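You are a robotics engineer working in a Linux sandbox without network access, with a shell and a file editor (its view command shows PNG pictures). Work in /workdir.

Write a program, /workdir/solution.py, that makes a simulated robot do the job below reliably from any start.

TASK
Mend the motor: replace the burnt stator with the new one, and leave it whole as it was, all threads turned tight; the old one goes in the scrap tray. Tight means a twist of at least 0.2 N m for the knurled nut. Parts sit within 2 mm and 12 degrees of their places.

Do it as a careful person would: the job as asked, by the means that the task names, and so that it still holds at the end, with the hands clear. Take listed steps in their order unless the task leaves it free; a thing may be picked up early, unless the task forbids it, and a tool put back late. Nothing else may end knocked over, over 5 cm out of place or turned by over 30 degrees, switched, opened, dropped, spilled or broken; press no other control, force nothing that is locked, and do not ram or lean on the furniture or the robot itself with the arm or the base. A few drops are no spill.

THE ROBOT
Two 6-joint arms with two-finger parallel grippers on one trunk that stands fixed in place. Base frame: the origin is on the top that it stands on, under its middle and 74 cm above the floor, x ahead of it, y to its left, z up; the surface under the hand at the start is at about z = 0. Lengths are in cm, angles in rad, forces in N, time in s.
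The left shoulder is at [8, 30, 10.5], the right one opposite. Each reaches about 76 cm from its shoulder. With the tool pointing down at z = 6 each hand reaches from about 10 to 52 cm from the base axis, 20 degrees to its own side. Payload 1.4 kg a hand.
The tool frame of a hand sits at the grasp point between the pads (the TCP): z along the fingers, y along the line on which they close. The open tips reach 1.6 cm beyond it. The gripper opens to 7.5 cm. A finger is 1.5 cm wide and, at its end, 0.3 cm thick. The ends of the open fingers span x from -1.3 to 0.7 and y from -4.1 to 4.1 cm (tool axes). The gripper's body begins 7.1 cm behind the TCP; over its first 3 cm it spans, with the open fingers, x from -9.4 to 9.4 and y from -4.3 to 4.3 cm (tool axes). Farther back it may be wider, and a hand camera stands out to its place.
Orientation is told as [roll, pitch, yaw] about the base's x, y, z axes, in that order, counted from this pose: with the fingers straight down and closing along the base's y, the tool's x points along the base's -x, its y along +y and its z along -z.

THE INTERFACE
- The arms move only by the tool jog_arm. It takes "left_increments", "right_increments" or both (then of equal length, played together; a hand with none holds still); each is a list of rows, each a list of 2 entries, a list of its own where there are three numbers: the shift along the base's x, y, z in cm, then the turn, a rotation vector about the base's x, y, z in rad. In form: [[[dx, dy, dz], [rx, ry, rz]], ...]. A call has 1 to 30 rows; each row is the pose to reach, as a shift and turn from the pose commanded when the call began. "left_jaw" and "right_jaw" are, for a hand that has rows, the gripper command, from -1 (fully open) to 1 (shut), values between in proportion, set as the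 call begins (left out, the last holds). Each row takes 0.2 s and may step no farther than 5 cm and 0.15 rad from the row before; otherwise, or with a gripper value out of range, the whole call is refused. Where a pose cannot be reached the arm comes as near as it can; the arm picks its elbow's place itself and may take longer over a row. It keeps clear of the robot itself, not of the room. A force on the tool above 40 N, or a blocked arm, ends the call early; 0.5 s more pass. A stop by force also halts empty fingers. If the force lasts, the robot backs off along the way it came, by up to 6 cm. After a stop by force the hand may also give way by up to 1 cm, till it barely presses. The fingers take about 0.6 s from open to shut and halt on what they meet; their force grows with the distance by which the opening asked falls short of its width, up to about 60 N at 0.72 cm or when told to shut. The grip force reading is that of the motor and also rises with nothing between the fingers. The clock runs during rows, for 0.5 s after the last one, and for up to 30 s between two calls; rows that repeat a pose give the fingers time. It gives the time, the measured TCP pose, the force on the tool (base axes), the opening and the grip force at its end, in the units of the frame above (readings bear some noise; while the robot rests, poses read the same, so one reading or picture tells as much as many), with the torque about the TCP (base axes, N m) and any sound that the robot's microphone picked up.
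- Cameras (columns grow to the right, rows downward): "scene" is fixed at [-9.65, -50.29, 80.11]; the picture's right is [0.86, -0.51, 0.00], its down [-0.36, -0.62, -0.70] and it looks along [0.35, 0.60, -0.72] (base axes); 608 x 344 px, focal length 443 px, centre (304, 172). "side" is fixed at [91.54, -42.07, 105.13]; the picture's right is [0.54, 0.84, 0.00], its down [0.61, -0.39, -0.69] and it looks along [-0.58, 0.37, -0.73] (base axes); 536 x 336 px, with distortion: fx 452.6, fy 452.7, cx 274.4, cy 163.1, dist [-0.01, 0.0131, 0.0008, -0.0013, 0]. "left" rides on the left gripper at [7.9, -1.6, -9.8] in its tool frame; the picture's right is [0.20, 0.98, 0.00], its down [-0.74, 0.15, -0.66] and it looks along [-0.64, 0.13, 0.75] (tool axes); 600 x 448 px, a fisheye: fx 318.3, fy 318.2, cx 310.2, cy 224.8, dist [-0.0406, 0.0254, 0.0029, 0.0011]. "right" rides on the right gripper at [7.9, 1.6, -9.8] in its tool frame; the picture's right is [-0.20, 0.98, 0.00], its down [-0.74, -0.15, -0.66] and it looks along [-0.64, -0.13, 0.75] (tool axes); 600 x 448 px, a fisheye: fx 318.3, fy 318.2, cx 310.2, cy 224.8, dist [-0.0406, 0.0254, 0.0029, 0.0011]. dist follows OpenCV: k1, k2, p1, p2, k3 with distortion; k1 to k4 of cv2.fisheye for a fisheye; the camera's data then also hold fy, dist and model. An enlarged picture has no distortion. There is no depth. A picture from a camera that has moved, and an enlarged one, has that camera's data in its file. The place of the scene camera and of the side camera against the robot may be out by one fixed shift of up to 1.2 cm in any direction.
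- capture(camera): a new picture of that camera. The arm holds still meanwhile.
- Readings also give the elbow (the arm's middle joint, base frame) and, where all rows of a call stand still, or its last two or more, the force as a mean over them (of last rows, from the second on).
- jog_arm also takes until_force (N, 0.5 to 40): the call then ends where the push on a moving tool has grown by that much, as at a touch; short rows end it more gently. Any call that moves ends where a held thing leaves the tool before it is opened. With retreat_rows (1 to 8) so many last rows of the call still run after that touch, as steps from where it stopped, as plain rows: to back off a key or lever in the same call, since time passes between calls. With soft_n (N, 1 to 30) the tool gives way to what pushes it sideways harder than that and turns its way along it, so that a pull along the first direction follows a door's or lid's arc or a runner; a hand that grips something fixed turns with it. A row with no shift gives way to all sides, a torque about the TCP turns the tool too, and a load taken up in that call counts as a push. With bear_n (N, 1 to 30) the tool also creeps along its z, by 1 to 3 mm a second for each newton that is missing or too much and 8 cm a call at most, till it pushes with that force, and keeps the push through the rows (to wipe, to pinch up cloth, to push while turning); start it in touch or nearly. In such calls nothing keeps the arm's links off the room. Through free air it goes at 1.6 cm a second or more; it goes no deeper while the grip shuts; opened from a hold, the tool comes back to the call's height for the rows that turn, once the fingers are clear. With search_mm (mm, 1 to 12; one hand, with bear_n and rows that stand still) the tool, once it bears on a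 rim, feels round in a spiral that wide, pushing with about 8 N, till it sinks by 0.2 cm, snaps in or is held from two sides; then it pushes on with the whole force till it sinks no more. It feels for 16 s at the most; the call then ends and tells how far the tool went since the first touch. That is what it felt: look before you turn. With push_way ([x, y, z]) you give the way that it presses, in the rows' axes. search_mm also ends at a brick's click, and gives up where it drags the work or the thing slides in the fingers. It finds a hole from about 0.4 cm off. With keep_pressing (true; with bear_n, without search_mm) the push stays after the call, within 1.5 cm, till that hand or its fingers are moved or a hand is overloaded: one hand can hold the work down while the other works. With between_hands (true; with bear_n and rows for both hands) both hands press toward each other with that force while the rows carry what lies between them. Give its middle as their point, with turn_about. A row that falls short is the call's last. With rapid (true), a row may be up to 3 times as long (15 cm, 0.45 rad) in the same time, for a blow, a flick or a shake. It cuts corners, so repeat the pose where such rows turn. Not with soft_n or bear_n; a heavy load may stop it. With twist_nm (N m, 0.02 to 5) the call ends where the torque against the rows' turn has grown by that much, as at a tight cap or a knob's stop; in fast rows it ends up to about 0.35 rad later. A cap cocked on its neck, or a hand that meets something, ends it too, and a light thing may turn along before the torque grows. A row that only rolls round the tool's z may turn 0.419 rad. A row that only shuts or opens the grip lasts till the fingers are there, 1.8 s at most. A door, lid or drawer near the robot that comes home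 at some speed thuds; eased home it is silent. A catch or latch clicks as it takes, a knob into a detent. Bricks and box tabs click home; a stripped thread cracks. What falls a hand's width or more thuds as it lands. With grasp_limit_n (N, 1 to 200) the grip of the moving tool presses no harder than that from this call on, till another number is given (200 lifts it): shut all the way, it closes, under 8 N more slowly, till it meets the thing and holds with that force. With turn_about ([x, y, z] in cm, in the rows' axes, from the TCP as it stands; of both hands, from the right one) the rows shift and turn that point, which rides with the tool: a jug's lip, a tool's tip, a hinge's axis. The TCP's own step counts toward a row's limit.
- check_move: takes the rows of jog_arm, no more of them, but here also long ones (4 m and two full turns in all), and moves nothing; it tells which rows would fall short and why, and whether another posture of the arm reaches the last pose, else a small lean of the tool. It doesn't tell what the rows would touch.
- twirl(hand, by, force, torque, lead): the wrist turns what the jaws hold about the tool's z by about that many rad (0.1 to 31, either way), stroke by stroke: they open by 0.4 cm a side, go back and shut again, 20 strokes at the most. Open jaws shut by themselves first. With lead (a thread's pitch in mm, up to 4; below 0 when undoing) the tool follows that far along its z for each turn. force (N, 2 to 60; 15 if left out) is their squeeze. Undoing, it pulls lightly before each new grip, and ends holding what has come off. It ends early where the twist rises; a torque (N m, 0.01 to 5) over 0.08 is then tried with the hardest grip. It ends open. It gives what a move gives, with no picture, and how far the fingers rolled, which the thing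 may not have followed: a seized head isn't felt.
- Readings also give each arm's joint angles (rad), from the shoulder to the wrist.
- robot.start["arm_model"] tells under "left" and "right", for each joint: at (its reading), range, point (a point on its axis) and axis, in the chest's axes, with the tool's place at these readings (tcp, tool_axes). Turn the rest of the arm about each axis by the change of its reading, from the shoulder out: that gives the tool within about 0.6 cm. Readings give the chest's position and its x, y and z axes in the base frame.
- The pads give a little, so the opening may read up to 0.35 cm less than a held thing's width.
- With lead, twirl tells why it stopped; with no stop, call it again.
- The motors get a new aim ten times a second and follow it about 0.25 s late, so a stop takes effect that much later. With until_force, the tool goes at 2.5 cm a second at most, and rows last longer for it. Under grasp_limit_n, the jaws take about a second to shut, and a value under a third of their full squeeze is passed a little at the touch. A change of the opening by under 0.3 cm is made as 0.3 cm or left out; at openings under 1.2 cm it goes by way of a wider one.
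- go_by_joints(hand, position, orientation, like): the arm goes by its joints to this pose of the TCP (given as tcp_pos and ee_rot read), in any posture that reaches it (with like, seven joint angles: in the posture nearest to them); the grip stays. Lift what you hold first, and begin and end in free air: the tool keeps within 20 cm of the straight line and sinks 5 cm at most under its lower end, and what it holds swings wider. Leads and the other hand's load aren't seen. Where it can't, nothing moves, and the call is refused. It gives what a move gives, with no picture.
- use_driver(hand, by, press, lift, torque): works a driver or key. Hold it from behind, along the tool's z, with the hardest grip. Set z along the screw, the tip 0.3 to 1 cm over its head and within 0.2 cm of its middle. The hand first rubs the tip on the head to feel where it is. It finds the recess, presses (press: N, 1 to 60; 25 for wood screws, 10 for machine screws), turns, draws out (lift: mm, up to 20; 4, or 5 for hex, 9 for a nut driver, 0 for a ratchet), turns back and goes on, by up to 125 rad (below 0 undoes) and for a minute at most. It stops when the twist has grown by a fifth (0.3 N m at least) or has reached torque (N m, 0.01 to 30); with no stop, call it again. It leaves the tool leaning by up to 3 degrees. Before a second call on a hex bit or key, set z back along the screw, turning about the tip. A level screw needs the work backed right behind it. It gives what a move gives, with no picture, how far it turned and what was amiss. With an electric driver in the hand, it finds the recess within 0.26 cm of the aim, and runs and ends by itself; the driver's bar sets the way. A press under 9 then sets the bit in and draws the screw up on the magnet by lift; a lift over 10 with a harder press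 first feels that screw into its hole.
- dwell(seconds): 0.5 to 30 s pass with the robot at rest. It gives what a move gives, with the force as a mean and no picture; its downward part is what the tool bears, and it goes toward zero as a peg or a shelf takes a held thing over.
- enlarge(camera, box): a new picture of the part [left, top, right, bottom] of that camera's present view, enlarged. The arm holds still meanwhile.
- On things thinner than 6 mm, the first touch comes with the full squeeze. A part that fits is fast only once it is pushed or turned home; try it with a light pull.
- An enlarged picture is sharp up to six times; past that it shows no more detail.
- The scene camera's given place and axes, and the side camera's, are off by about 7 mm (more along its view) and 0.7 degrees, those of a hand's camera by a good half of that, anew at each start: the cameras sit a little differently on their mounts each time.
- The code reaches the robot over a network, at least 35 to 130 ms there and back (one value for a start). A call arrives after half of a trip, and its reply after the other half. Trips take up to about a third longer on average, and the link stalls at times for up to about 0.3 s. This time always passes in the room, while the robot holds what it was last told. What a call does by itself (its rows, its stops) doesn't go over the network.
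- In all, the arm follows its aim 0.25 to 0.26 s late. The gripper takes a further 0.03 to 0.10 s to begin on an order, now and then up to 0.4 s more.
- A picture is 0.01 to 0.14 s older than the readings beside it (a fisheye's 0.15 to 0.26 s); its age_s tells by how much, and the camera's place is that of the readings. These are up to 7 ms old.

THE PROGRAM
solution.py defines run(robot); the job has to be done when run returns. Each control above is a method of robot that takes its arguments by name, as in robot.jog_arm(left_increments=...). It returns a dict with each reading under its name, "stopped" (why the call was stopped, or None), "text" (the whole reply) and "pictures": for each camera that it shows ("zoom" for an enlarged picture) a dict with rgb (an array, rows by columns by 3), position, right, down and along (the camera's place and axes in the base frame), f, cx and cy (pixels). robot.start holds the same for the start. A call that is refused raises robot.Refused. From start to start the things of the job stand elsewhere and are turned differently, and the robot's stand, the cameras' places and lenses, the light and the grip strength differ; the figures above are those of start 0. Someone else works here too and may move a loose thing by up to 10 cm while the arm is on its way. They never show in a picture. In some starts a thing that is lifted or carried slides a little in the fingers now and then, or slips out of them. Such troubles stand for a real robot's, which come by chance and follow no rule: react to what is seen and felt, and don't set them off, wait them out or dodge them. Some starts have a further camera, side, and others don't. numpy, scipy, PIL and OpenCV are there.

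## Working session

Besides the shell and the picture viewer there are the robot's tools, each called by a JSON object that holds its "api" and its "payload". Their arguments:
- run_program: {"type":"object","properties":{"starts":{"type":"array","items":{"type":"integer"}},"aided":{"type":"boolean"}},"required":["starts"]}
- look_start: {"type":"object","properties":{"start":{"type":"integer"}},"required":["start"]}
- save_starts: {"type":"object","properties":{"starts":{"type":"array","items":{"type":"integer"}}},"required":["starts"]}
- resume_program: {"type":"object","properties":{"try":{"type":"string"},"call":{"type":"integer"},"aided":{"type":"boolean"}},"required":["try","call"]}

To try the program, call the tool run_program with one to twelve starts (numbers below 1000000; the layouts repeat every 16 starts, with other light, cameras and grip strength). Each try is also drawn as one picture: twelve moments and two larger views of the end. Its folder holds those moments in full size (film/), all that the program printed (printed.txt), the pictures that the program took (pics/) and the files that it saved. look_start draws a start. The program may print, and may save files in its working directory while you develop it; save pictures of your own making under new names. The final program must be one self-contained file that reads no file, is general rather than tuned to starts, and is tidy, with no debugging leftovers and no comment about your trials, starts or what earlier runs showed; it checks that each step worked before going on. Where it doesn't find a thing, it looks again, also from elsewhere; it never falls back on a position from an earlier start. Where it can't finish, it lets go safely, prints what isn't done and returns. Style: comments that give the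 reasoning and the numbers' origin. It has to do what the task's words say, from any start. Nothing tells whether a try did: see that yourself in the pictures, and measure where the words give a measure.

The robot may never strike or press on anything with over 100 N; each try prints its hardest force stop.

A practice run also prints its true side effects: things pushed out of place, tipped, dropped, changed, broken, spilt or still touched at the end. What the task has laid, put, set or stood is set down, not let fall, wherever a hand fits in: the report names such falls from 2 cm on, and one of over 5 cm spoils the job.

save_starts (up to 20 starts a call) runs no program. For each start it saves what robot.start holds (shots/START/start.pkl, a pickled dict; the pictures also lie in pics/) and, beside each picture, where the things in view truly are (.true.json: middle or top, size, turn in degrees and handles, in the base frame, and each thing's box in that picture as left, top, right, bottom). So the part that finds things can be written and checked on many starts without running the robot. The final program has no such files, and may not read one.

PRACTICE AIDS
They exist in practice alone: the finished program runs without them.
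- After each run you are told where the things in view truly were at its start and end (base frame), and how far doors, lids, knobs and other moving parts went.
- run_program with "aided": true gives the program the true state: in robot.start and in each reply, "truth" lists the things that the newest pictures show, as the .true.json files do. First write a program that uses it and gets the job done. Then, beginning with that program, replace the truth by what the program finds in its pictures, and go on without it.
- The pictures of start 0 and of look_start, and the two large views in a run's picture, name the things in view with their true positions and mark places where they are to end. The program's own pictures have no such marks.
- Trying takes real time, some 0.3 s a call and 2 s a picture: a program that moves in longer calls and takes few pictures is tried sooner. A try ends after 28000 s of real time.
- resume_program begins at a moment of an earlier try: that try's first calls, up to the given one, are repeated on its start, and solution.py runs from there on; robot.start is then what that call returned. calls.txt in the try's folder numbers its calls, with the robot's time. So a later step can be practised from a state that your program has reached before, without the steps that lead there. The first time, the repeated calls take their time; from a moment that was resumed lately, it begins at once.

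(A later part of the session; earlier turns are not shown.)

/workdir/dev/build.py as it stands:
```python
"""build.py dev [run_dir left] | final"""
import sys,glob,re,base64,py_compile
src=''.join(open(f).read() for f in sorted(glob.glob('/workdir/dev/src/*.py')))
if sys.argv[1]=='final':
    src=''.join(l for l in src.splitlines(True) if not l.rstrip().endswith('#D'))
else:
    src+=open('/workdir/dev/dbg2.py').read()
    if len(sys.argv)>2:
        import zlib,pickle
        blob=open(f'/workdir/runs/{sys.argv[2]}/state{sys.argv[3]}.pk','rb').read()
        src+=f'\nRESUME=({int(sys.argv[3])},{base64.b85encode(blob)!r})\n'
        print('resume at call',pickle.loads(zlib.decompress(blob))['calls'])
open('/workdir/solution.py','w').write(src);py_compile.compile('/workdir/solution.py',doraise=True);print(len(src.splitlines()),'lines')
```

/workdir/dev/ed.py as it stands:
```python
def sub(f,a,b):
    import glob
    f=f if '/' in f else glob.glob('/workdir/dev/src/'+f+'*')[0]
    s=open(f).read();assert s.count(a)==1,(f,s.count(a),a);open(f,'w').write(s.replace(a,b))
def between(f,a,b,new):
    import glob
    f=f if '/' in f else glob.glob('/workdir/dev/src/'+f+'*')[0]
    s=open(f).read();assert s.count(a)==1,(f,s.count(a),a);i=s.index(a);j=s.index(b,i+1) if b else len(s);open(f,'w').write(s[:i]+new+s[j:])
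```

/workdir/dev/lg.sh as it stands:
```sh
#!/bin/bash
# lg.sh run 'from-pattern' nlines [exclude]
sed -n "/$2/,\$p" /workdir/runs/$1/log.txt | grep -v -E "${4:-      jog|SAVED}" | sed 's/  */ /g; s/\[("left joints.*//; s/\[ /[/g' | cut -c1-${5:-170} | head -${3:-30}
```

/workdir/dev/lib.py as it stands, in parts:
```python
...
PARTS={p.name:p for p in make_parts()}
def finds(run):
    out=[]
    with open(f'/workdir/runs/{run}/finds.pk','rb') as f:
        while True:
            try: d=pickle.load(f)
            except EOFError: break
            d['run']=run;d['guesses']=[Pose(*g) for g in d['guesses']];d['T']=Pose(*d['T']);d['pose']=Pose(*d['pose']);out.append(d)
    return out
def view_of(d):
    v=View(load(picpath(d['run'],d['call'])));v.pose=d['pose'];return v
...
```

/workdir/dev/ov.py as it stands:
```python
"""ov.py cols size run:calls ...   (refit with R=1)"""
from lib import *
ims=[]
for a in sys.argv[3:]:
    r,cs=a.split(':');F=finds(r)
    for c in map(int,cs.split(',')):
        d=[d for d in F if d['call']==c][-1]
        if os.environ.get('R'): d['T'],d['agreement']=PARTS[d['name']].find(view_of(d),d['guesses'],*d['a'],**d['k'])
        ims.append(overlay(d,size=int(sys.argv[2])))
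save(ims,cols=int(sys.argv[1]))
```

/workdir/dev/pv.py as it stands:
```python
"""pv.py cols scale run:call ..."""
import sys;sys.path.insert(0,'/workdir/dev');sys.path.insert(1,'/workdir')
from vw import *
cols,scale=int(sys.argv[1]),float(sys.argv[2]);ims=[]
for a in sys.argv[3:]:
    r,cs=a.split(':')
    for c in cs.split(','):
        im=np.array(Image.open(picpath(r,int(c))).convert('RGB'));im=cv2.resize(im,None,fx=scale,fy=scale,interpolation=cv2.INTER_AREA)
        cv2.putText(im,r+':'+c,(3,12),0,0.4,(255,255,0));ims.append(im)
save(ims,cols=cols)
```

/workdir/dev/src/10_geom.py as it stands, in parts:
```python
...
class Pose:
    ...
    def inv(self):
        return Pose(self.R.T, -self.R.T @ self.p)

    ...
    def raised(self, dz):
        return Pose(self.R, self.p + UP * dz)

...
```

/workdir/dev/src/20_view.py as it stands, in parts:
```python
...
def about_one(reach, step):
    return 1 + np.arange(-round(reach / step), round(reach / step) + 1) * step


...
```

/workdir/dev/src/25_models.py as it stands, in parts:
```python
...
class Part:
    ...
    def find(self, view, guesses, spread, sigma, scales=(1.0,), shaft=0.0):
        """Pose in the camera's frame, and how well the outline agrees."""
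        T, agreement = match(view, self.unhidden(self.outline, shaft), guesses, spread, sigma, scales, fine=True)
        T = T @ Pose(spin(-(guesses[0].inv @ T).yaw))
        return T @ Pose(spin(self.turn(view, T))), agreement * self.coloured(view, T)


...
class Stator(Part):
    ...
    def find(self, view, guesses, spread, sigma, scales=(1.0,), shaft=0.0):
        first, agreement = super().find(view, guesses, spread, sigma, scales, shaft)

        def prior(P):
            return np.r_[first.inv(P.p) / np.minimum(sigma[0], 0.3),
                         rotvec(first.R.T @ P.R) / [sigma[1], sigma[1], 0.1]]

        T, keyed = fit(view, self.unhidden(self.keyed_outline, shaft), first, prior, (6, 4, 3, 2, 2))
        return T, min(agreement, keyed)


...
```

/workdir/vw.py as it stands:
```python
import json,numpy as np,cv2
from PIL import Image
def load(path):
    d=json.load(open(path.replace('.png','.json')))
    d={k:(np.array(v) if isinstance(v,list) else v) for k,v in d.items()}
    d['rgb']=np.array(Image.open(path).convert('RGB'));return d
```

```bash
cd /workdir/dev; python3 - <<'EOF'
from lib import *
import lib
d=[d for d in finds('012_start9') if d['call']==295][-1];v=view_of(d);p=PARTS[d['name']]
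sp=d['a'][0];g=d['pose']@d['guesses'][0];print(g.p);g=d['pose'].inv@g.raised(-g.p[2])
f0=lib.fit
def f(view,o,T,prior,re):
    r=f0(view,o,T,prior,re);print(re,(d['pose']@T).p,(d['pose']@r[0]).p,r[1]);return r
lib.fit=f
print(p.find(v,[g],sp,(np.array([sp,sp,0.4]),0.02,0.2),about_one(0.5*sp/np.linalg.norm(g.p),0.02))[1],np.linalg.norm(g.p))
EOF
```

```text
[13.96 -0.24  0.5 ]
(7, 5, 3, 2, 2) [14.13 -0.28  0.46] [14.11 -0.33  0.38] 0.45714285714285713
(7, 5, 3, 2, 2) [14.17 -0.51  0.22] [14.11 -0.33  0.38] 0.44285714285714284
(7, 5, 3, 2, 2) [14.21 -0.71 -0.05] [14.11 -0.32  0.38] 0.44285714285714284
(3, 2, 2) [14.07 -0.06  0.65] [14.11 -0.32  0.38] 0.45714285714285713
(3, 2, 2) [14.08 -0.16  0.54] [14.11 -0.32  0.38] 0.5
(3, 2, 2) [14.12 -0.25  0.43] [14.11 -0.32  0.38] 0.4714285714285714
(3, 2, 2) [14.05  0.03  0.78] [14.11 -0.32  0.38] 0.5
(6, 4, 3, 2, 2) [14.11 -0.32  0.38] [14.08 -0.18  0.56] 0.828125
0.5 16.827546062374797
```

```bash
cd /workdir/dev; python3 - <<'EOF'
from ed import *
sub('25','return T, min(agreement, keyed)','return T, keyed * (agreement > 0.3)')
EOF
python3 ev.py stator '012*' | grep -A2 -E "false|table" | grep -v "^   old"; cd ..; python3 dev/build.py dev
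```

```text
('burnt stator', 'table') 15 t0.14
   new [0.73 0.78 0.84 0.9  0.91] [-0.21 -0.16  0.05  0.37  0.56]
--
('new stator', 'false') 10 t0.14
   new [0. 0. 0. 0. 0.] 
--
('new stator', 'table') 13 t0.14
   new [0.72 0.8  0.83 0.91 0.95] [-0.28 -0.23  0.1   0.21  0.26]
1606 lines
```

{"api": "run_program", "payload": {"starts": [0,1,3,4,6,8,10,11,12,13,14,15], "aided": true}}

```text
start 0: the program ran to its end; ended at 970 s after 799 calls; force stops 0; side effects: none; picture: runs/013_start0/film.png
truly, at the start (base frame, cm): new stator middle [37.6, -2.0, 1.1], turned -40.0 degrees; brass spacer middle [31.0, 13.0, 7.0], turned -90.0 degrees; purple rotor bell middle [31.0, 13.0, 6.1], turned -90.0 degrees; red collar middle [31.0, 13.0, 8.7], turned -90.0 degrees; knurled nut middle [31.0, 13.0, 9.8], turned -90.0 degrees; burnt stator middle [31.0, 13.0, 5.4], turned -90.0 degrees; mend scrap top [20.3, -16.9, 0.4], turned -101.0 degrees; leaflet middle [54.0, 15.5, 13.3], turned -86.0 degrees; scrap tray middle [20.3, -16.9, 1.1], turned -101.0 degrees
truly, at the end (base frame, cm): new stator middle [31.0, 13.0, 5.4], turned -90.0 degrees; brass spacer middle [31.0, 13.0, 7.0], turned -92.0 degrees; purple rotor bell middle [31.0, 13.0, 6.1], turned -95.0 degrees; red collar middle [31.0, 13.0, 8.7], turned -97.0 degrees; knurled nut middle [31.0, 13.0, 9.8], turned 74.0 degrees; mend scrap top [20.3, -16.9, 0.4], turned -101.0 degrees; scrap tray middle [20.3, -16.9, 1.1], turned -101.0 degrees; leaflet middle [54.0, 15.5, 13.3], turned -86.0 degrees

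start 1: the program ran to its end; ended at 931 s after 778 calls; force stops 0; side effects: none; picture: runs/013_start1/film.png
truly, at the start (base frame, cm): new stator middle [35.5, 25.0, 1.1], turned -179.0 degrees; brass spacer middle [31.0, 13.0, 7.0], turned -90.0 degrees; purple rotor bell middle [31.0, 13.0, 6.1], turned -90.0 degrees; red collar middle [31.0, 13.0, 8.7], turned -90.0 degrees; knurled nut middle [31.0, 13.0, 9.8], turned -90.0 degrees; burnt stator middle [31.0, 13.0, 5.4], turned -90.0 degrees; mend scrap top [27.8, -15.6, 0.4], turned 2.0 degrees; scrap tray middle [27.8, -15.6, 1.1], turned 2.0 degrees; leaflet middle [56.0, 10.4, 13.3], turned -91.0 degrees
truly, at the end (base frame, cm): new stator middle [31.0, 13.0, 5.4], turned -90.0 degrees; brass spacer middle [31.0, 13.0, 7.0], turned -92.0 degrees; purple rotor bell middle [31.0, 13.0, 6.1], turned -96.0 degrees; red collar middle [30.9, 13.0, 8.7], turned -102.0 degrees; knurled nut middle [31.0, 13.0, 9.8], turned 75.0 degrees; burnt stator middle [27.8, -15.8, 1.5], turned -149.0 degrees; mend scrap top [27.8, -15.6, 0.4], turned 2.0 degrees; scrap tray middle [27.8, -15.6, 1.1], turned 2.0 degrees

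start 3: the program ran to its end; ended at 933 s after 784 calls; force stops 0; side effects: none; picture: runs/013_start3/film.png
truly, at the start (base frame, cm): new stator middle [44.8, 28.4, 1.1], turned -99.0 degrees; brass spacer middle [36.0, 18.0, 7.0], turned -90.0 degrees; purple rotor bell middle [36.0, 18.0, 6.1], turned -90.0 degrees; red collar middle [36.0, 18.0, 8.7], turned -90.0 degrees; knurled nut middle [36.0, 18.0, 9.8], turned -90.0 degrees; burnt stator middle [36.0, 18.0, 5.4], turned -90.0 degrees; mend scrap top [28.9, -17.6, 0.4], turned -77.0 degrees; scrap tray middle [28.9, -17.6, 1.1], turned -77.0 degrees; leaflet middle [61.2, 24.4, 13.3], turned -90.0 degrees
truly, at the end (base frame, cm): new stator middle [36.0, 18.0, 5.4], turned -90.0 degrees; brass spacer middle [36.0, 18.0, 7.0], turned -92.0 degrees; purple rotor bell middle [36.0, 18.0, 6.1], turned -94.0 degrees; red collar middle [36.0, 18.0, 8.7], turned -97.0 degrees; knurled nut middle [36.0, 18.0, 9.8], turned 74.0 degrees; burnt stator middle [28.8, -18.0, 1.5], turned -149.0 degrees; mend scrap top [28.9, -17.6, 0.4], turned -77.0 degrees; scrap tray middle [28.9, -17.6, 1.1], turned -77.0 degrees; leaflet middle [61.2, 24.4, 13.3], turned -90.0 degrees

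start 4: the program ran to its end; ended at 898 s after 764 calls; force stops 0; side effects: none; picture: runs/013_start4/film.png
truly, at the start (base frame, cm): new stator middle [38.2, -4.9, 1.1], turned 112.0 degrees; brass spacer middle [31.0, 13.0, 7.0], turned -90.0 degrees; purple rotor bell middle [31.0, 13.0, 6.1], turned -90.0 degrees; red collar middle [31.0, 13.0, 8.7], turned -90.0 degrees; knurled nut middle [31.0, 13.0, 9.8], turned -90.0 degrees; burnt stator middle [31.0, 13.0, 5.4], turned -90.0 degrees; mend scrap top [21.8, -10.7, 0.4], turned -73.0 degrees; leaflet middle [54.8, 9.5, 13.3], turned -85.0 degrees; scrap tray middle [21.8, -10.7, 1.1], turned -73.0 degrees
truly, at the end (base frame, cm): new stator middle [31.0, 13.0, 5.4], turned -91.0 degrees; brass spacer middle [31.0, 13.0, 7.0], turned -93.0 degrees; purple rotor bell middle [31.0, 13.0, 6.1], turned -95.0 degrees; red collar middle [31.0, 13.0, 8.7], turned -97.0 degrees; knurled nut middle [31.0, 13.0, 9.8], turned 79.0 degrees; burnt stator middle [21.9, -11.0, 1.5], turned 150.0 degrees; mend scrap top [21.8, -10.7, 0.4], turned -73.0 degrees; scrap tray middle [21.8, -10.7, 1.1], turned -73.0 degrees

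start 6: the program ran to its end; ended at 78 s after 92 calls; force stops 0; side effects: none; picture: runs/013_start6/film.png
truly, at the start (base frame, cm): new stator middle [45.3, 12.4, 1.1], turned 69.0 degrees; brass spacer middle [36.0, 18.0, 7.0], turned -90.0 degrees; purple rotor bell middle [36.0, 18.0, 6.1], turned -90.0 degrees; red collar middle [36.0, 18.0, 8.7], turned -90.0 degrees; knurled nut middle [36.0, 18.0, 9.8], turned -90.0 degrees; burnt stator middle [36.0, 18.0, 5.4], turned -90.0 degrees; mend scrap top [41.1, -7.0, 0.4], turned 162.0 degrees; leaflet middle [60.9, 23.0, 13.3], turned -90.0 degrees; scrap tray middle [41.1, -7.0, 1.1], turned 162.0 degrees
truly, at the end (base frame, cm): new stator middle [45.3, 12.4, 1.1], turned 69.0 degrees; brass spacer middle [36.0, 18.0, 7.0], turned -90.0 degrees; purple rotor bell middle [36.0, 18.0, 6.1], turned -90.0 degrees; red collar middle [36.0, 18.0, 8.7], turned -90.0 degrees; knurled nut middle [36.0, 18.0, 9.8], turned -90.0 degrees; burnt stator middle [36.0, 18.0, 5.4], turned -90.0 degrees; mend scrap top [41.1, -7.0, 0.4], turned 162.0 degrees; scrap tray middle [41.1, -7.0, 1.1], turned 162.0 degrees; leaflet middle [60.9, 23.0, 13.3], turned -90.0 degrees
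Stopped: the new stator is not to be found. Not done: find the things; unscrew the nut; take off the collar; see how the bell is turned; take off the bell; take off the spacer; see how the burnt stator is turned; take off the burnt stator; put the burnt stator in the tray; put on the new stator; put on the spacer; put on the bell; put on the collar; start the nut; tighten the nut.

start 8: the program ran to its end; ended at 899 s after 781 calls; force stops 0; side effects: none; picture: runs/013_start8/film.png
truly, at the start (base frame, cm): new stator middle [21.4, -9.5, 1.1], turned 140.0 degrees; purple rotor bell middle [26.0, 8.0, 6.1], turned -90.0 degrees; red collar middle [26.0, 8.0, 8.7], turned -90.0 degrees; knurled nut middle [26.0, 8.0, 9.8], turned -90.0 degrees; mend scrap top [37.5, -23.7, 0.4], turned -110.0 degrees; scrap tray middle [37.5, -23.7, 1.1], turned -110.0 degrees; leaflet middle [49.3, 13.6, 13.3], turned -97.0 degrees
truly, at the end (base frame, cm): new stator middle [26.0, 8.0, 5.4], turned -90.0 degrees; brass spacer middle [26.0, 8.0, 7.0], turned -92.0 degrees; purple rotor bell middle [26.0, 8.0, 6.1], turned -94.0 degrees; red collar middle [26.0, 8.0, 8.7], turned -96.0 degrees; knurled nut middle [26.0, 8.0, 9.8], turned 78.0 degrees; burnt stator middle [36.9, -24.6, 1.5], turned 150.0 degrees; mend scrap top [37.5, -23.7, 0.4], turned -110.0 degrees; scrap tray middle [37.5, -23.7, 1.1], turned -110.0 degrees; leaflet middle [49.3, 13.6, 13.3], turned -97.0 degrees

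start 10: the program ran to its end; ended at 889 s after 753 calls; force stops 0; side effects: none; picture: runs/013_start10/film.png
truly, at the start (base frame, cm): new stator middle [23.1, -1.2, 1.1], turned -91.0 degrees; brass spacer middle [26.0, 13.0, 7.0], turned -90.0 degrees; purple rotor bell middle [26.0, 13.0, 6.1], turned -90.0 degrees; red collar middle [26.0, 13.0, 8.7], turned -90.0 degrees; knurled nut middle [26.0, 13.0, 9.8], turned -90.0 degrees; burnt stator middle [26.0, 13.0, 5.4], turned -90.0 degrees; mend scrap top [31.6, -22.5, 0.4], turned -98.0 degrees; scrap tray middle [31.6, -22.5, 1.1], turned -98.0 degrees; leaflet middle [46.6, 26.0, 13.3], turned -85.0 degrees
truly, at the end (base frame, cm): new stator middle [26.0, 13.0, 5.4], turned -90.0 degrees; brass spacer middle [26.0, 13.0, 7.0], turned -93.0 degrees; purple rotor bell middle [26.0, 13.0, 6.1], turned -95.0 degrees; red collar middle [26.0, 13.0, 8.7], turned -88.0 degrees; knurled nut middle [26.0, 13.0, 9.8], turned 85.0 degrees; burnt stator middle [31.0, -23.2, 1.5], turned 151.0 degrees; mend scrap top [31.6, -22.5, 0.4], turned -98.0 degrees; scrap tray middle [31.6, -22.5, 1.1], turned -98.0 degrees; leaflet middle [46.6, 26.0, 13.3], turned -85.0 degrees

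start 11: the program ran to its end; ended at 898 s after 780 calls; force stops 0; side effects: none; picture: runs/013_start11/film.png
truly, at the start (base frame, cm): new stator middle [23.8, 9.5, 1.1], turned -47.0 degrees; brass spacer middle [36.0, 18.0, 7.0], turned -90.0 degrees; purple rotor bell middle [36.0, 18.0, 6.1], turned -90.0 degrees; red collar middle [36.0, 18.0, 8.7], turned -90.0 degrees; knurled nut middle [36.0, 18.0, 9.8], turned -90.0 degrees; burnt stator middle [36.0, 18.0, 5.4], turned -90.0 degrees; mend scrap top [42.7, -17.0, 0.4], turned -112.0 degrees; scrap tray middle [42.7, -17.0, 1.1], turned -112.0 degrees; leaflet middle [55.9, 36.4, 13.3], turned -84.0 degrees
truly, at the end (base frame, cm): new stator middle [36.0, 18.0, 5.4], turned -90.0 degrees; brass spacer middle [36.0, 18.0, 7.0], turned -91.0 degrees; purple rotor bell middle [36.0, 18.0, 6.1], turned -95.0 degrees; red collar middle [36.0, 18.0, 8.7], turned -97.0 degrees; knurled nut middle [36.0, 18.0, 9.8], turned 73.0 degrees; burnt stator middle [42.1, -18.2, 1.5], turned 180.0 degrees; mend scrap top [42.7, -17.0, 0.4], turned -112.0 degrees; leaflet middle [55.9, 36.4, 13.3], turned -84.0 degrees; scrap tray middle [42.7, -17.0, 1.1], turned -112.0 degrees

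start 12: the program ran to its end; ended at 936 s after 824 calls; force stops 0; side effects: none; picture: runs/013_start12/film.png
truly, at the start (base frame, cm): new stator middle [32.8, 3.9, 1.1], turned 61.0 degrees; brass spacer middle [38.2, 15.6, 7.0], turned -135.0 degrees; purple rotor bell middle [38.2, 15.6, 6.1], turned -135.0 degrees; red collar middle [38.2, 15.6, 8.7], turned -135.0 degrees; knurled nut middle [38.2, 15.6, 9.8], turned -135.0 degrees; burnt stator middle [38.2, 15.6, 5.4], turned -135.0 degrees; mend scrap top [21.4, -13.4, 0.4], turned -138.0 degrees; scrap tray middle [21.4, -13.4, 1.1], turned -138.0 degrees; leaflet middle [59.7, 5.0, 13.3], turned -131.0 degrees
truly, at the end (base frame, cm): new stator middle [38.2, 15.5, 5.4], turned -136.0 degrees; brass spacer middle [38.2, 15.5, 7.0], turned -138.0 degrees; purple rotor bell middle [38.2, 15.6, 6.1], turned -138.0 degrees; red collar middle [38.2, 15.6, 8.7], turned -142.0 degrees; knurled nut middle [38.2, 15.6, 9.8], turned 41.0 degrees; burnt stator middle [21.9, -13.6, 1.5], turned 151.0 degrees; mend scrap top [21.4, -13.4, 0.4], turned -138.0 degrees; scrap tray middle [21.4, -13.4, 1.1], turned -138.0 degrees

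start 13: the program ran to its end; ended at 912 s after 752 calls; force stops 0; side effects: none; picture: runs/013_start13/film.png
truly, at the start (base frame, cm): new stator middle [36.8, 8.7, 1.1], turned -120.0 degrees; brass spacer middle [36.0, 23.0, 7.0], turned -90.0 degrees; purple rotor bell middle [36.0, 23.0, 6.1], turned -90.0 degrees; red collar middle [36.0, 23.0, 8.7], turned -90.0 degrees; knurled nut middle [36.0, 23.0, 9.8], turned -90.0 degrees; burnt stator middle [36.0, 23.0, 5.4], turned -90.0 degrees; mend scrap top [23.2, -7.2, 0.4], turned -92.0 degrees; leaflet middle [55.1, 32.4, 13.3], turned -89.0 degrees; scrap tray middle [23.2, -7.2, 1.1], turned -92.0 degrees
truly, at the end (base frame, cm): new stator middle [36.0, 23.0, 5.4], turned -90.0 degrees; brass spacer middle [36.0, 23.0, 7.0], turned -93.0 degrees; purple rotor bell middle [36.0, 23.0, 6.1], turned -93.0 degrees; red collar middle [36.0, 23.0, 8.7], turned -97.0 degrees; knurled nut middle [36.0, 23.0, 9.8], turned 83.0 degrees; burnt stator middle [23.1, -8.0, 1.5], turned 150.0 degrees; mend scrap top [23.2, -7.2, 0.4], turned -92.0 degrees; leaflet middle [55.1, 32.4, 13.3], turned -89.0 degrees; scrap tray middle [23.2, -7.2, 1.1], turned -92.0 degrees

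start 14: the program ran to its end; ended at 971 s after 806 calls; force stops 0; side effects: none; picture: runs/013_start14/film.png
truly, at the start (base frame, cm): new stator middle [38.3, -8.6, 1.1], turned -130.0 degrees; brass spacer middle [31.0, 8.0, 7.0], turned -90.0 degrees; purple rotor bell middle [31.0, 8.0, 6.1], turned -90.0 degrees; red collar middle [31.0, 8.0, 8.7], turned -90.0 degrees; knurled nut middle [31.0, 8.0, 9.8], turned -90.0 degrees; burnt stator middle [31.0, 8.0, 5.4], turned -90.0 degrees; mend scrap top [19.0, -12.2, 0.4], turned -101.0 degrees; leaflet middle [49.8, 18.1, 13.3], turned -88.0 degrees; scrap tray middle [19.0, -12.2, 1.1], turned -101.0 degrees
truly, at the end (base frame, cm): new stator middle [31.0, 8.0, 5.4], turned -92.0 degrees; brass spacer middle [31.0, 8.0, 7.0], turned -94.0 degrees; purple rotor bell middle [31.0, 8.0, 6.1], turned -96.0 degrees; red collar middle [31.0, 8.0, 8.7], turned -99.0 degrees; knurled nut middle [31.0, 8.0, 9.8], turned 54.0 degrees; burnt stator middle [19.1, -12.4, 1.5], turned -179.0 degrees; mend scrap top [19.0, -12.2, 0.4], turned -101.0 degrees; scrap tray middle [19.0, -12.2, 1.1], turned -101.0 degrees; leaflet middle [49.8, 18.1, 13.3], turned -88.0 degrees

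start 15: the program crashed; ended at 428 s after 332 calls; force stops 0; side effects: none; picture: runs/013_start15/film.png
truly, at the start (base frame, cm): new stator middle [24.8, 21.0, 1.1], turned -124.0 degrees; brass spacer middle [36.0, 18.0, 7.0], turned -90.0 degrees; purple rotor bell middle [36.0, 18.0, 6.1], turned -90.0 degrees; red collar middle [36.0, 18.0, 8.7], turned -90.0 degrees; knurled nut middle [36.0, 18.0, 9.8], turned -90.0 degrees; burnt stator middle [36.0, 18.0, 5.4], turned -90.0 degrees; mend scrap top [38.2, -17.5, 0.4], turned -80.0 degrees; scrap tray middle [38.2, -17.5, 1.1], turned -80.0 degrees; leaflet middle [55.9, 21.9, 13.3], turned -101.0 degrees
truly, at the end (base frame, cm): 
pped or hand.settle(goal, 0.5, 3) > 1.5:
                  ~~~~~~~~~~~^^^^^^^^^^^^^^
  File "solution.py", line 781, in settle
    self.follow([goal], step=1.5)
    ~~~~~~~~~~~^^^^^^^^^^^^^^^^^^
  File "solution.py", line 771, in follow
    if self.jog([path[i].to(p) for p in path[i + 1:i + 31]], **options):
       ~~~~~~~~^^^^^^^^^^^^^^^^^^^^^^^^^^^^^^^^^^^^^^^^^^^^^^^^^^^^^^^^
  File "solution.py", line 755, in jog
    raise Slipped(part.name + " slipped out of the fingers")
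<run_path>.Slipped: burnt stator slipped out of the fingers

During handling of the above exception, another exception occurred:

Traceback (most recent call last):
  File "solution.py", line 1526, in run
    steps[0][1]()
    ~~~~~~~~~~~^^
  File "solution.py", line 1266, in persist
    self.recover(part)
    ~~~~~~~~~~~~^^^^^^
  File "solution.py", line 1271, in recover
    self.seek(part)
    ~~~~~~~~~^^^^^^
  File "solution.py", line 1024, in seek
    if self.spot(hand, part, last.R):
       ~~~~~~~~~^^^^^^^^^^^^^^^^^^^^
  File "solution.py", line 995, in spot
    if self.look(hand, part, 1.2):
       ~~~~~~~~~^^^^^^^^^^^^^^^^^
  File "solution.py", line 975, in look
    T, agreement = part.find(view, guesses, 0.3, (np.array([0.07, 0.07, 0.5]), 0.02, 0.2),
                   ~~~~~~~~~^^^^^^^^^^^^^^^^^^^^^^^^^^^^^^^^^^^^^^^^^^^^^^^^^^^^^^^^^^^^^^
  File "solution.py", line 1580, in find
    out=inner(self,view,guesses,*a,**k)
  File "solution.py", line 444, in find
    first, agreement = super().find(view, guesses, spread, sigma, scales, shaft)
                       ~~~~~~~~~~~~^^^^^^^^^^^^^^^^^^^^^^^^^^^^^^^^^^^^^^^^^^^^^
  File "solution.py", line 1580, in find
    out=inner(self,view,guesses,*a,**k)
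  File "solution.py", line 398, in find
    T, agreement = match(view, self.unhidden(self.outline, shaft), guesses, spread, sigma, scales, fine=True)
                   ~~~~~^^^^^^^^^^^^^^^^^^^^^^^^^^^^^^^^^^^^^^^^^^^^^^^^^^^^^^^^^^^^^^^^^^^^^^^^^^^^^^^^^^^^^
  File "solution.py", line 289, in match
    span = int(spread * view.f[0] / np.linalg.norm(guesses[0].p)) + 2
                                                   ~~~~~~~^^^
IndexError: list index out of range
```

```bash
cd /workdir; for s in 0 12 14; do grep -E "PROBE|TWIST st" runs/013_start$s/log.txt | sed 's/  */ /g; s/stopped in row/row/; s/(left hand).*one//' | cut -c1-130; done; echo; for s in 1 3 4 8 10 11 13; do grep -E "PROBE [0-9]" runs/013_start$s/log.txt | sed 's/.*PROBE [0-9] *\([-0-9.]*\) \[[^,]*,[^,]*, \([-0-9.]*\)\].*/\2/' | tr '\n' ' '; grep -E "PROBE \|" runs/013_start$s/log.txt | sed 's/.* y//; s/ t.*//' | tr '\n' ' '; echo; done; grep -h -i -E "crack|sound|thud" runs/013_*/log.txt | cut -c1-250 | head
```

```text
[769 942s] TWIST row 7  -0.03 9.29
[770 942s] PROBE | true [31.0, 13.0] z9.15 y80.0 t0
[772 944s] PROBE 0 17.70 [0.1, -0.02, 0.19] [0.4, -0.3, -0.4] 2.58 []
[773 944s] PROBE | true [31.0, 13.0] z9.15 y80.0 t0
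[775 946s] PROBE 1 16.48 [0.38, 0.06, 0.39] [-0.1, -1.3, 0.8] 2.58 []
[777 948s] PROBE 2 14.73 [0.39, 0.03, 0.41] [-0.8, -1.3, 0.3] 2.59 []
[779 950s] PROBE 3 12.53 [0.35, 0.12, 0.42] [-0.2, -1.5, 0.8] 2.59 []
[780 950s] PROBE | true [31.0, 13.0] z9.15 y78.0 t0
[782 952s] PROBE 4 9.98 [0.28, 0.04, 0.43] [-0.8, -0.7, 0.3] 2.61 []
[784 954s] PROBE 5 7.79 [0.26, 0.0, 0.4] [-1.4, 0.1, -1.0] 2.62 []
[786 956s] PROBE 6 5.36 [0.22, 0.01, 0.42] [-2.1, 0.4, 0.0] 2.62 []
[787 956s] PROBE | true [31.0, 13.0] z9.15 y76.0 t0
[789 958s] PROBE 7 2.96 [-0.04, 0.06, 0.39] [-0.6, 1.4, -0.2] 2.64 []
[791 960s] PROBE 8 0.74 [0.14, 0.03, 0.38] [-1.7, 1.7, 0.1] 2.64 []
[793 962s] PROBE 9 -1.64 [0.15, 0.05, 0.33] [-1.5, 1.4, 0.0] 2.64 []
[794 962s] PROBE | true [31.0, 13.0] z9.15 y74.0 t0
[794 910s] TWIST row 4  -0.03 9.27
[795 910s] PROBE | true [38.2, 15.6] z9.15 y48.0 t0
[797 912s] PROBE 0 45.74 [0.07, 0.0, 0.17] [-0.3, -0.3, -0.1] 2.55 []
[798 912s] PROBE | true [38.2, 15.6] z9.15 y47.0 t0
[800 914s] PROBE 1 44.37 [0.22, 0.04, 0.37] [-1.7, -1.4, -0.4] 2.59 []
[802 916s] PROBE 2 42.53 [0.27, 0.13, 0.42] [-1.7, -0.6, 0.9] 2.59 []
[804 917s] PROBE 3 40.34 [0.33, 0.14, 0.47] [0.0, -1.0, 0.1] 2.59 []
[805 917s] PROBE | true [38.2, 15.6] z9.15 y45.0 t0
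[807 919s] PROBE 4 38.02 [0.28, 0.15, 0.46] [-0.7, -1.3, -0.2] 2.59 []
[809 921s] PROBE 5 35.85 [0.19, 0.1, 0.46] [-1.4, -0.9, 0.3] 2.62 []
[811 923s] PROBE 6 33.42 [0.21, 0.1, 0.45] [-0.5, 0.0, 0.2] 2.62 []
[812 923s] PROBE | true [38.2, 15.6] z9.15 y42.0 t0
[814 924s] PROBE 7 31.46 [0.17, 0.11, 0.44] [-0.2, 0.9, 0.1] 2.62 []
[816 926s] PROBE 8 28.59 [0.15, 0.09, 0.41] [-0.4, -0.3, -0.1] 2.62 []
[818 928s] PROBE 9 26.19 [0.23, 0.08, 0.38] [-0.5, -0.9, 0.5] 2.62 []
[819 928s] PROBE | true [38.2, 15.6] z9.15 y41.0 t0
[776 943s] TWIST row 8  -0.11 9.19
[777 943s] PROBE | true [31.0, 8.0] z9.15 y62.0 t0
[779 945s] PROBE 0 0.21 [-0.24, -0.07, 0.13] [-1.1, 1.1, 0.0] 2.57 []
[780 945s] PROBE | true [31.0, 8.0] z9.15 y62.0 t0
[782 947s] PROBE 1 -1.05 [-0.12, 0.0, 0.32] [-0.2, 0.0, -0.1] 2.57 []
[784 949s] PROBE 2 -2.96 [-0.01, 0.07, 0.37] [-0.3, 0.3, 0.5] 2.59 []
[786 951s] PROBE 3 -5.03 [0.35, 0.0, 0.36] [-0.6, -0.6, -0.8] 2.59 []
[787 951s] PROBE | true [31.0, 8.0] z9.15 y60.0 t0
[789 953s] PROBE 4 -7.03 [-0.01, 0.14, 0.45] [0.4, -1.3, 0.6] 2.59 []
[791 955s] PROBE 5 -9.23 [-0.12, 0.11, 0.5] [1.0, -0.3, -0.1] 2.59 []
[793 957s] PROBE 6 -11.44 [0.1, 0.02, 0.47] [-1.5, 1.1, -1.0] 2.62 []
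[794 957s] PROBE | true [31.0, 8.0] z9.15 y57.0 t0
[796 959s] PROBE 7 -13.87 [0.1, 0.01, 0.42] [-0.2, 2.0, -1.1] 2.62 []
[798 961s] PROBE 8 -16.16 [0.09, 0.0, 0.46] [-0.9, 0.8, -0.7] 2.64 []
[800 963s] PROBE 9 -18.82 [0.14, 0.0, 0.41] [-1.8, 2.4, -0.4] 2.64 []
[801 963s] PROBE | true [31.0, 8.0] z9.15 y54.0 t0

0.11 0.28 0.39 0.49 0.49 0.45 0.4 0.41 0.42 0.32 81.0 81.0 79.0 76.0 75.0 
0.24 0.37 0.39 0.49 0.48 0.51 0.43 0.49 0.44 0.4 82.0 82.0 78.0 76.0 74.0 
0.14 0.38 0.4 0.47 0.48 0.54 0.56 0.51 0.48 0.51 88.0 88.0 85.0 82.0 79.0 
0.16 0.38 0.41 0.48 0.5 0.45 0.38 0.36 0.37 0.36 84.0 84.0 82.0 80.0 78.0 
0.19 0.37 0.43 0.46 0.49 0.53 0.51 0.5 0.49 0.47 93.0 92.0 90.0 87.0 85.0 
0.25 0.37 0.42 0.44 0.49 0.46 0.41 0.42 0.38 0.34 79.0 79.0 76.0 74.0 73.0 
0.15 0.37 0.39 0.43 0.49 0.49 0.49 0.49 0.49 0.45 92.0 91.0 89.0 85.0 83.0 
[304 412s]       jog r 1 [-0.15 -0.22 -0.68] tips [ 26.2  -21.37  15.82] yaw 23 lag [-0.11 -0.01  0.26] F [0.4, 0.3, 1.2] T [0.0, 0.03, -0.02] o 1.82 stopped in row 1 (right hand): the held thing left the tool; the commanded pose is now the measured 
```

```bash
cd /workdir; grep -E "SLIPPED|SEEK|FAILED" runs/013_*/log.txt | sed 's/runs.013_start//; s/.log.txt//' | grep -v "SEEK new stator" | cut -c1-100; dev/lg.sh 013_start15 "take off the burnt" 40 "SAVED|sight" 210| tail -22
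```

```text
0:[507 614s] SEEK bell
1:[544 626s] SEEK collar
10:[539 598s] SEEK nut
12:[313 410s] SEEK burnt stator
13:[299 410s] SEEK burnt stator
13:[311 425s] SEEK burnt stator
14:[186 287s] SEEK collar
15:[304 412s] SLIPPED burnt stator slipped out of the fingers
15:[305 413s] SEEK burnt stator
4:[174 265s] SEEK collar
8:[172 269s] SEEK collar
[279 374s] jog l 1 [-0. -0. -0.24] tips [18. 1.89 1.16] yaw -60 lag [0.23 -0.08 -0.1 ] F [-0.3, -1.1, -0.9] T [0.06, 0.05, 0.01] o 4.52 
[280 375s] jog l 1 [-0. -0. -0.24] tips [17.96 1.94 0.94] yaw -60 lag [0.27 -0.12 -0.12] F [-0.8, 0.3, -0.3] T [0.02, 0.06, 0.01] o 4.52 
[281 375s] jog l 1 [-0. -0. -0.24] tips [17.98 1.87 0.66] yaw -60 lag [0.25 -0.05 -0.08] F [1.0, -2.2, 1.7] T [-0.02, -0.02, -0.07] o 4.52 
[282 376s] jog l 1 [-0. -0. -0.24] tips [17.99 1.87 0.63] yaw -60 lag [0.24 -0.05 -0.29] F [-0.9, -0.8, 3.2] T [-0.1, 0.06, -0.01] o 4.52 
[283 377s] jog l 1 [-0. -0. -0.24] tips [17.99 1.87 0.63] yaw -60 lag [0.24 -0.05 -0.53] F [0.5, -1.0, 5.1] T [-0.04, 0.06, -0.02] o 4.52 
[283 377s] down 0.26 0.41
[284 378s] jog l 1 [0. 0. 0.26] tips [17.99 1.87 0.64] yaw -60 lag [0.24 -0.05 -0.28] F [0.1, -0.8, 3.2] T [0.01, 0.03, -0.03] o 4.52 
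[285 379s] jog l 2 [0. 0. 0.] tips [18.03 1.84 0.64] yaw -60 lag [0.2 -0.03 -0.28] F [0.1, -0.4, 1.4] T [0.06, 0.03, -0.02] o 6.43 
[286 380s] jog l 4 [0. 0. 3.7] tips [17.98 2.09 3.41] yaw -60 lag [0.24 -0.25 0.65] F [-1.7, 2.8, -2.3] T [-0.06, -0.03, 0.04] o 6.43 
[287 380s] look burnt stator 0.88 [18.02 1.9 0.41] [150.07 0.83] | true [18.4, 2.2] z0.00 y-119.0 t0
[287 380s] STEP put the burnt stator in the tray
[287 380s] PICK burnt stator right (9, 0.17) [18.02 1.9 0.41]
[288 382s] jog l 6 [0. -0.01 8.91] tips [18.06 1.95 12.27] yaw -60 lag [0.17 -0.12 0.71] F [-1.3, 3.3, -3.9] T [-0.07, 0.01, 0.01] o 6.43 
[289 387s] jog l 21 [4.05 41.97 3.14] tips [23.36 44.33 16.01] yaw 40 lag [-0.33 -0.25 0.1 ] F [3.3, 0.7, 1.2] T [0.06, -0.03, 0.09] o 6.43 
[290 388s] jog l 1 [-0.5 -0.13 -0.61] tips [22.68 44.02 15.45] yaw 40 lag [-0.19 -0.09 0.05] F [4.0, 4.2, 3.4] T [-0.05, 0.05, 0.01] o 6.43 
[291 393s] jog r 24 [-6.75 46.78 -3.18] tips [17.75 1.99 12.57] yaw 60 lag [0.13 0.16 -0.16] F [-2.2, -5.6, -2.5] T [0.01, -0.04, -0.05] o 6.80 
[292 393s] look burnt stator 0.77 [17.75 2.49 0.42] [149.77 0.73] | true [18.4, 2.2] z0.00 y-119.0 t0
[293 395s] jog r 7 [0.02 0.54 -8.7 ] tips [17.9 2.78 4.17] yaw 60 lag [0.03 -0.08 -0.47] F [0.4, 1.0, 2.2] T [-0.04, -0.01, -0.02] o 6.80 
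[294 396s] jog r 1 [-0.12 -0.26 -0.35] tips [17.75 2.48 3.79] yaw 60 lag [0.06 -0.05 -0.44] F [-0.1, 1.3, 1.0] T [-0.04, 0.09, -0.04] o 6.80 
[295 396s] look burnt stator 0.90 [17.75 2.51 0.47] [149.82 0.97] | true [18.4, 2.2] z0.00 y-119.0 t0
[296 398s] jog r 3 [0.05 0.08 -2.83] tips [17.71 2.64 1.01] yaw 60 lag [0.16 -0.13 -0.49] F [0.2, -1.6, 2.1] T [-0.08, 0.07, 0.02] o 6.80 
[297 398s] jog r 1 [0.08 -0.11 -0.09] tips [17.79 2.6 0.97] yaw 60 lag [0.15 -0.2 -0.55] F [-0.4, 0.1, 1.5] T [0.02, 0.02, -0.02] o 6.80 
```

```bash
cd /workdir; dev/lg.sh 013_start15 "^\[298 " 22 "SAVED|sight" 330; tail -5 runs/013_start15/log.txt | cut -c1-150; for s in 12 13; do dev/lg.sh 013_start$s "put the burnt stator in" 9 "jog|SAVED|sight" 150; done
```

```text
[298 399s] jog r 1 [-0.01 -0.07 -0.05] tips [17.74 2.52 0.82] yaw 60 lag [0.19 -0.19 -0.45] F [0.2, -0.3, 0.6] T [-0.03, 0.09, -0.03] o 6.80 
[299 402s] jog r 2 [0. 0. 0.] tips [17.78 2.36 0.62] yaw 60 lag [0.14 -0.05 -0.25] F [0.0, 1.3, 0.9] T [-0.03, -0.05, -0.02] o 4.52 
[300 406s] jog r 20 [0.03 0.01 11.78] tips [17.86 2.21 11.49] yaw 60 lag [0.07 0.09 0.65] F [-0.2, -1.7, -3.4] T [0.04, 0.0, 0.05] o 4.52 
[301 407s] jog r 2 [-0.07 0.13 0.9 ] tips [17.85 2.26 12.14] yaw 60 lag [0.02 0.18 0.91] F [1.6, 1.1, -3.2] T [0.04, 0.01, 0.03] o 4.52 
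[302 407s] inspect burnt stator 0.97 [-0.04 -0.1 0.32] [-0.05 -1.31 -0.58] [17.94 2.41 11.65] | true [18.6, 2.3] z11.10 y-119.0 t0
[303 410s] jog r 11 [9.43 -23.47 3.3 ] tips [26.53 -21.23 16.08] yaw 23 lag [-0.11 -0.01 0.26] F [2.4, 1.1, 0.0] T [-0.04, -0.05, -0.01] o 4.52 
[304 412s] jog r 1 [-0.15 -0.22 -0.68] tips [26.2 -21.37 15.82] yaw 23 lag [-0.11 -0.01 0.26] F [0.4, 0.3, 1.2] T [0.0, 0.03, -0.02] o 1.82 stopped in row 1 (right hand): the held thing left the tool; the commanded pose is now the measured one [('heard', 'thud')]
[304 412s] SLIPPED burnt stator slipped out of the fingers
[305 413s] jog r 2 [0. 0. 0.] tips [26.21 -21.42 15.82] yaw 23 lag [-0.13 0.04 0.26] F [-0.2, -1.4, -0.3] T [-0.02, -0.01, 0.01] o 6.78 
[305 413s] SEEK burnt stator
[307 413s] look burnt stator 0.00 [35.79 26.14 0.14] [133.65 2.32] 
[308 413s] look burnt stator 0.29 [39.12 30.51 0.24] [-65.35 1.65] 
[309 413s] look burnt stator 0.36 [34.45 22.71 1.78] [9.58 1.36] 
[310 415s] jog r 1 [0.12 -0.01 -0.39] tips [26.31 -21.39 15.54] yaw 23 lag [-0.11 -0.01 0.16] F [-0.3, 0.4, 0.1] T [-0.02, -0.03, -0.06] o 7.50 
[312 415s] look burnt stator 0.38 [34.79 23.53 1.36] [14.02 2.01] 
[313 415s] look burnt stator 0.00 [35.82 26.12 0.12] [17.46 2.66] 
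[314 415s] look burnt stator 0.29 [39.16 30.53 0.2 ] [-65.86 1.64] 
[315 417s] jog r 5 [-8.06 9.26 -0.15] tips [18.96 -12.16 15.4 ] yaw 54 lag [-0.22 0.06 0.15] F [2.0, 2.1, 2.2] T [0.02, -0.02, -0.06] o 7.50 
[317 417s] look burnt stator 0.00 [32.49 20.76 1.55] [19.61 0.75] 
[318 417s] look burnt stator 0.00 [31.2 10.99 0.07] [115.46 0.55] 
[319 417s] look burnt stator 0.00 [34.01 14.02 1.15] [9.54 0.66] 
[320 421s] jog r 9 [9.99 -21.37 0.03] tips [27.72 -33.28 15.04] yaw -8 lag [-0.17 0.06 0.53] F [-1.7, 1.0, -2.0] T [-0.07, 0.0, 0.04] o 7.50 
[326 423s]   look burnt stator 0.00 [ 26.16 -47.51   0.17] [-62.08   0.91] 
[327 423s]   look burnt stator 0.00 [ 26.88 -44.88   0.01] [11.77  0.33] 
[328 424s]       jog r 1 [-0.1   0.27 -0.08] tips [ 22.82 -44.32  15.51] yaw -40 lag [-0.27  0.44  0.34] F [2.1, -1.4, 1.9] T [-0.04, -0.01, 0.01] o 7
[329 428s]       jog l 13 [ -3.18 -31.65  -0.05] tips [18.54 12.16 15.35] yaw -54 lag [ 0.07 -0.14  0.1 ] F [-1.6, 3.5, -3.3] T [0.0, 0.02, 0.01] o 7.
[331 428s]   look burnt stator 0.00 [34.69 28.9   0.2 ] [115.22   1.51] 
[305 394s] STEP put the burnt stator in the tray
[305 394s] PICK burnt stator right (11, 0.17) [18.04 1.59 0.5 ]
[310 407s] look burnt stator 0.88 [18.27 3.02 0.56] [89.52 0.64] | true [18.7, 2.7] z0.00 y-180.0 t0
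[313 410s] look burnt stator 0.00 [18.27 3.01 -0. ] [24.52 0. ] | true [17.7, -3.3] z0.00 y178.0 t0
[313 410s] SEEK burnt stator
[317 413s] look burnt stator 0.00 [17.42 -2.99 0.39] [87.38 1.23] | true [17.7, -3.3] z0.00 y178.0 t0
[318 413s] look burnt stator 0.00 [28.79 22.7 -0.15] [-26.22 0.19] | true [17.7, -3.3] z0.00 y178.0 t0
[319 413s] look burnt stator 0.00 [31.32 35.48 0.25] [-19.84 0.41] | true [17.7, -3.3] z0.00 y178.0 t0
[324 423s] look burnt stator 0.30 [37.92 30.19 0.13] [51.53 2.23] | true [17.7, -3.3] z0.00 y178.0 t0
[307 414s] STEP put the burnt stator in the tray
[307 414s] PICK burnt stator right (11, 0.17) [14.51 4.35 0.41]
[311 425s] look burnt stator 0.18 [14.17 5.32 -0.21] [3.6 0.53] | true [15.5, 6.1] z0.00 y-150.0 t0
[311 425s] SEEK burnt stator
[313 425s] look burnt stator 0.74 [15.78 6.12 0.27] [118.97 0.94] | true [15.5, 6.1] z0.00 y-150.0 t0
[313 425s] PICK burnt stator right (11, 0.17) [15.78 6.12 0.27]
[315 427s] look burnt stator 0.75 [15.89 6.06 0.31] [118.86 0.77] | true [15.5, 6.1] z0.00 y-150.0 t0
[318 430s] look burnt stator 0.80 [15.71 6.08 0.27] [118.98 0.6 ] | true [15.5, 6.1] z0.00 y-150.0 t0
[324 440s] inspect burnt stator 0.91 [-0.06 -0.04 -0.04] [0.65 -0.91 0.24] [15.96 6.27 12.07] | true [15.8, 6.4] z11.70 y-150.0 t0
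```

View /workdir/runs/013_start15/film.png

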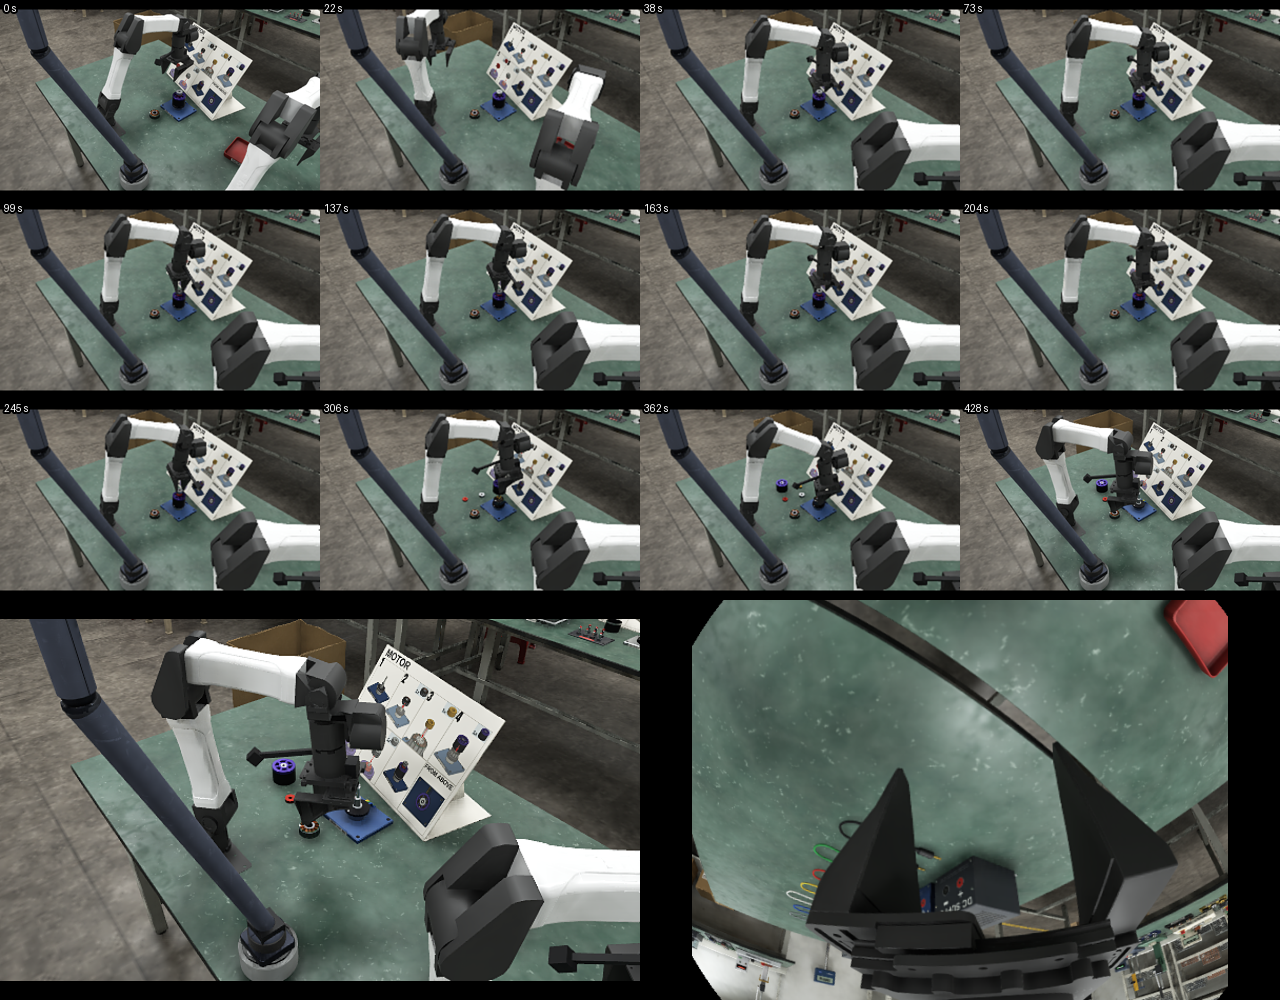

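```bash
cd /workdir; sed -n 305,332p runs/013_start15/calls.txt | grep capture | tr '\n' ' '; python3 dev/pv.py 3 0.72 013_start15:306,311,316,321,330 013_start12:317
```

```text
306 413.1 s capture 311 415.1 s capture 316 417.5 s capture 321 420.7 s capture 325 423.0 s capture 330 427.6 s capture 
```

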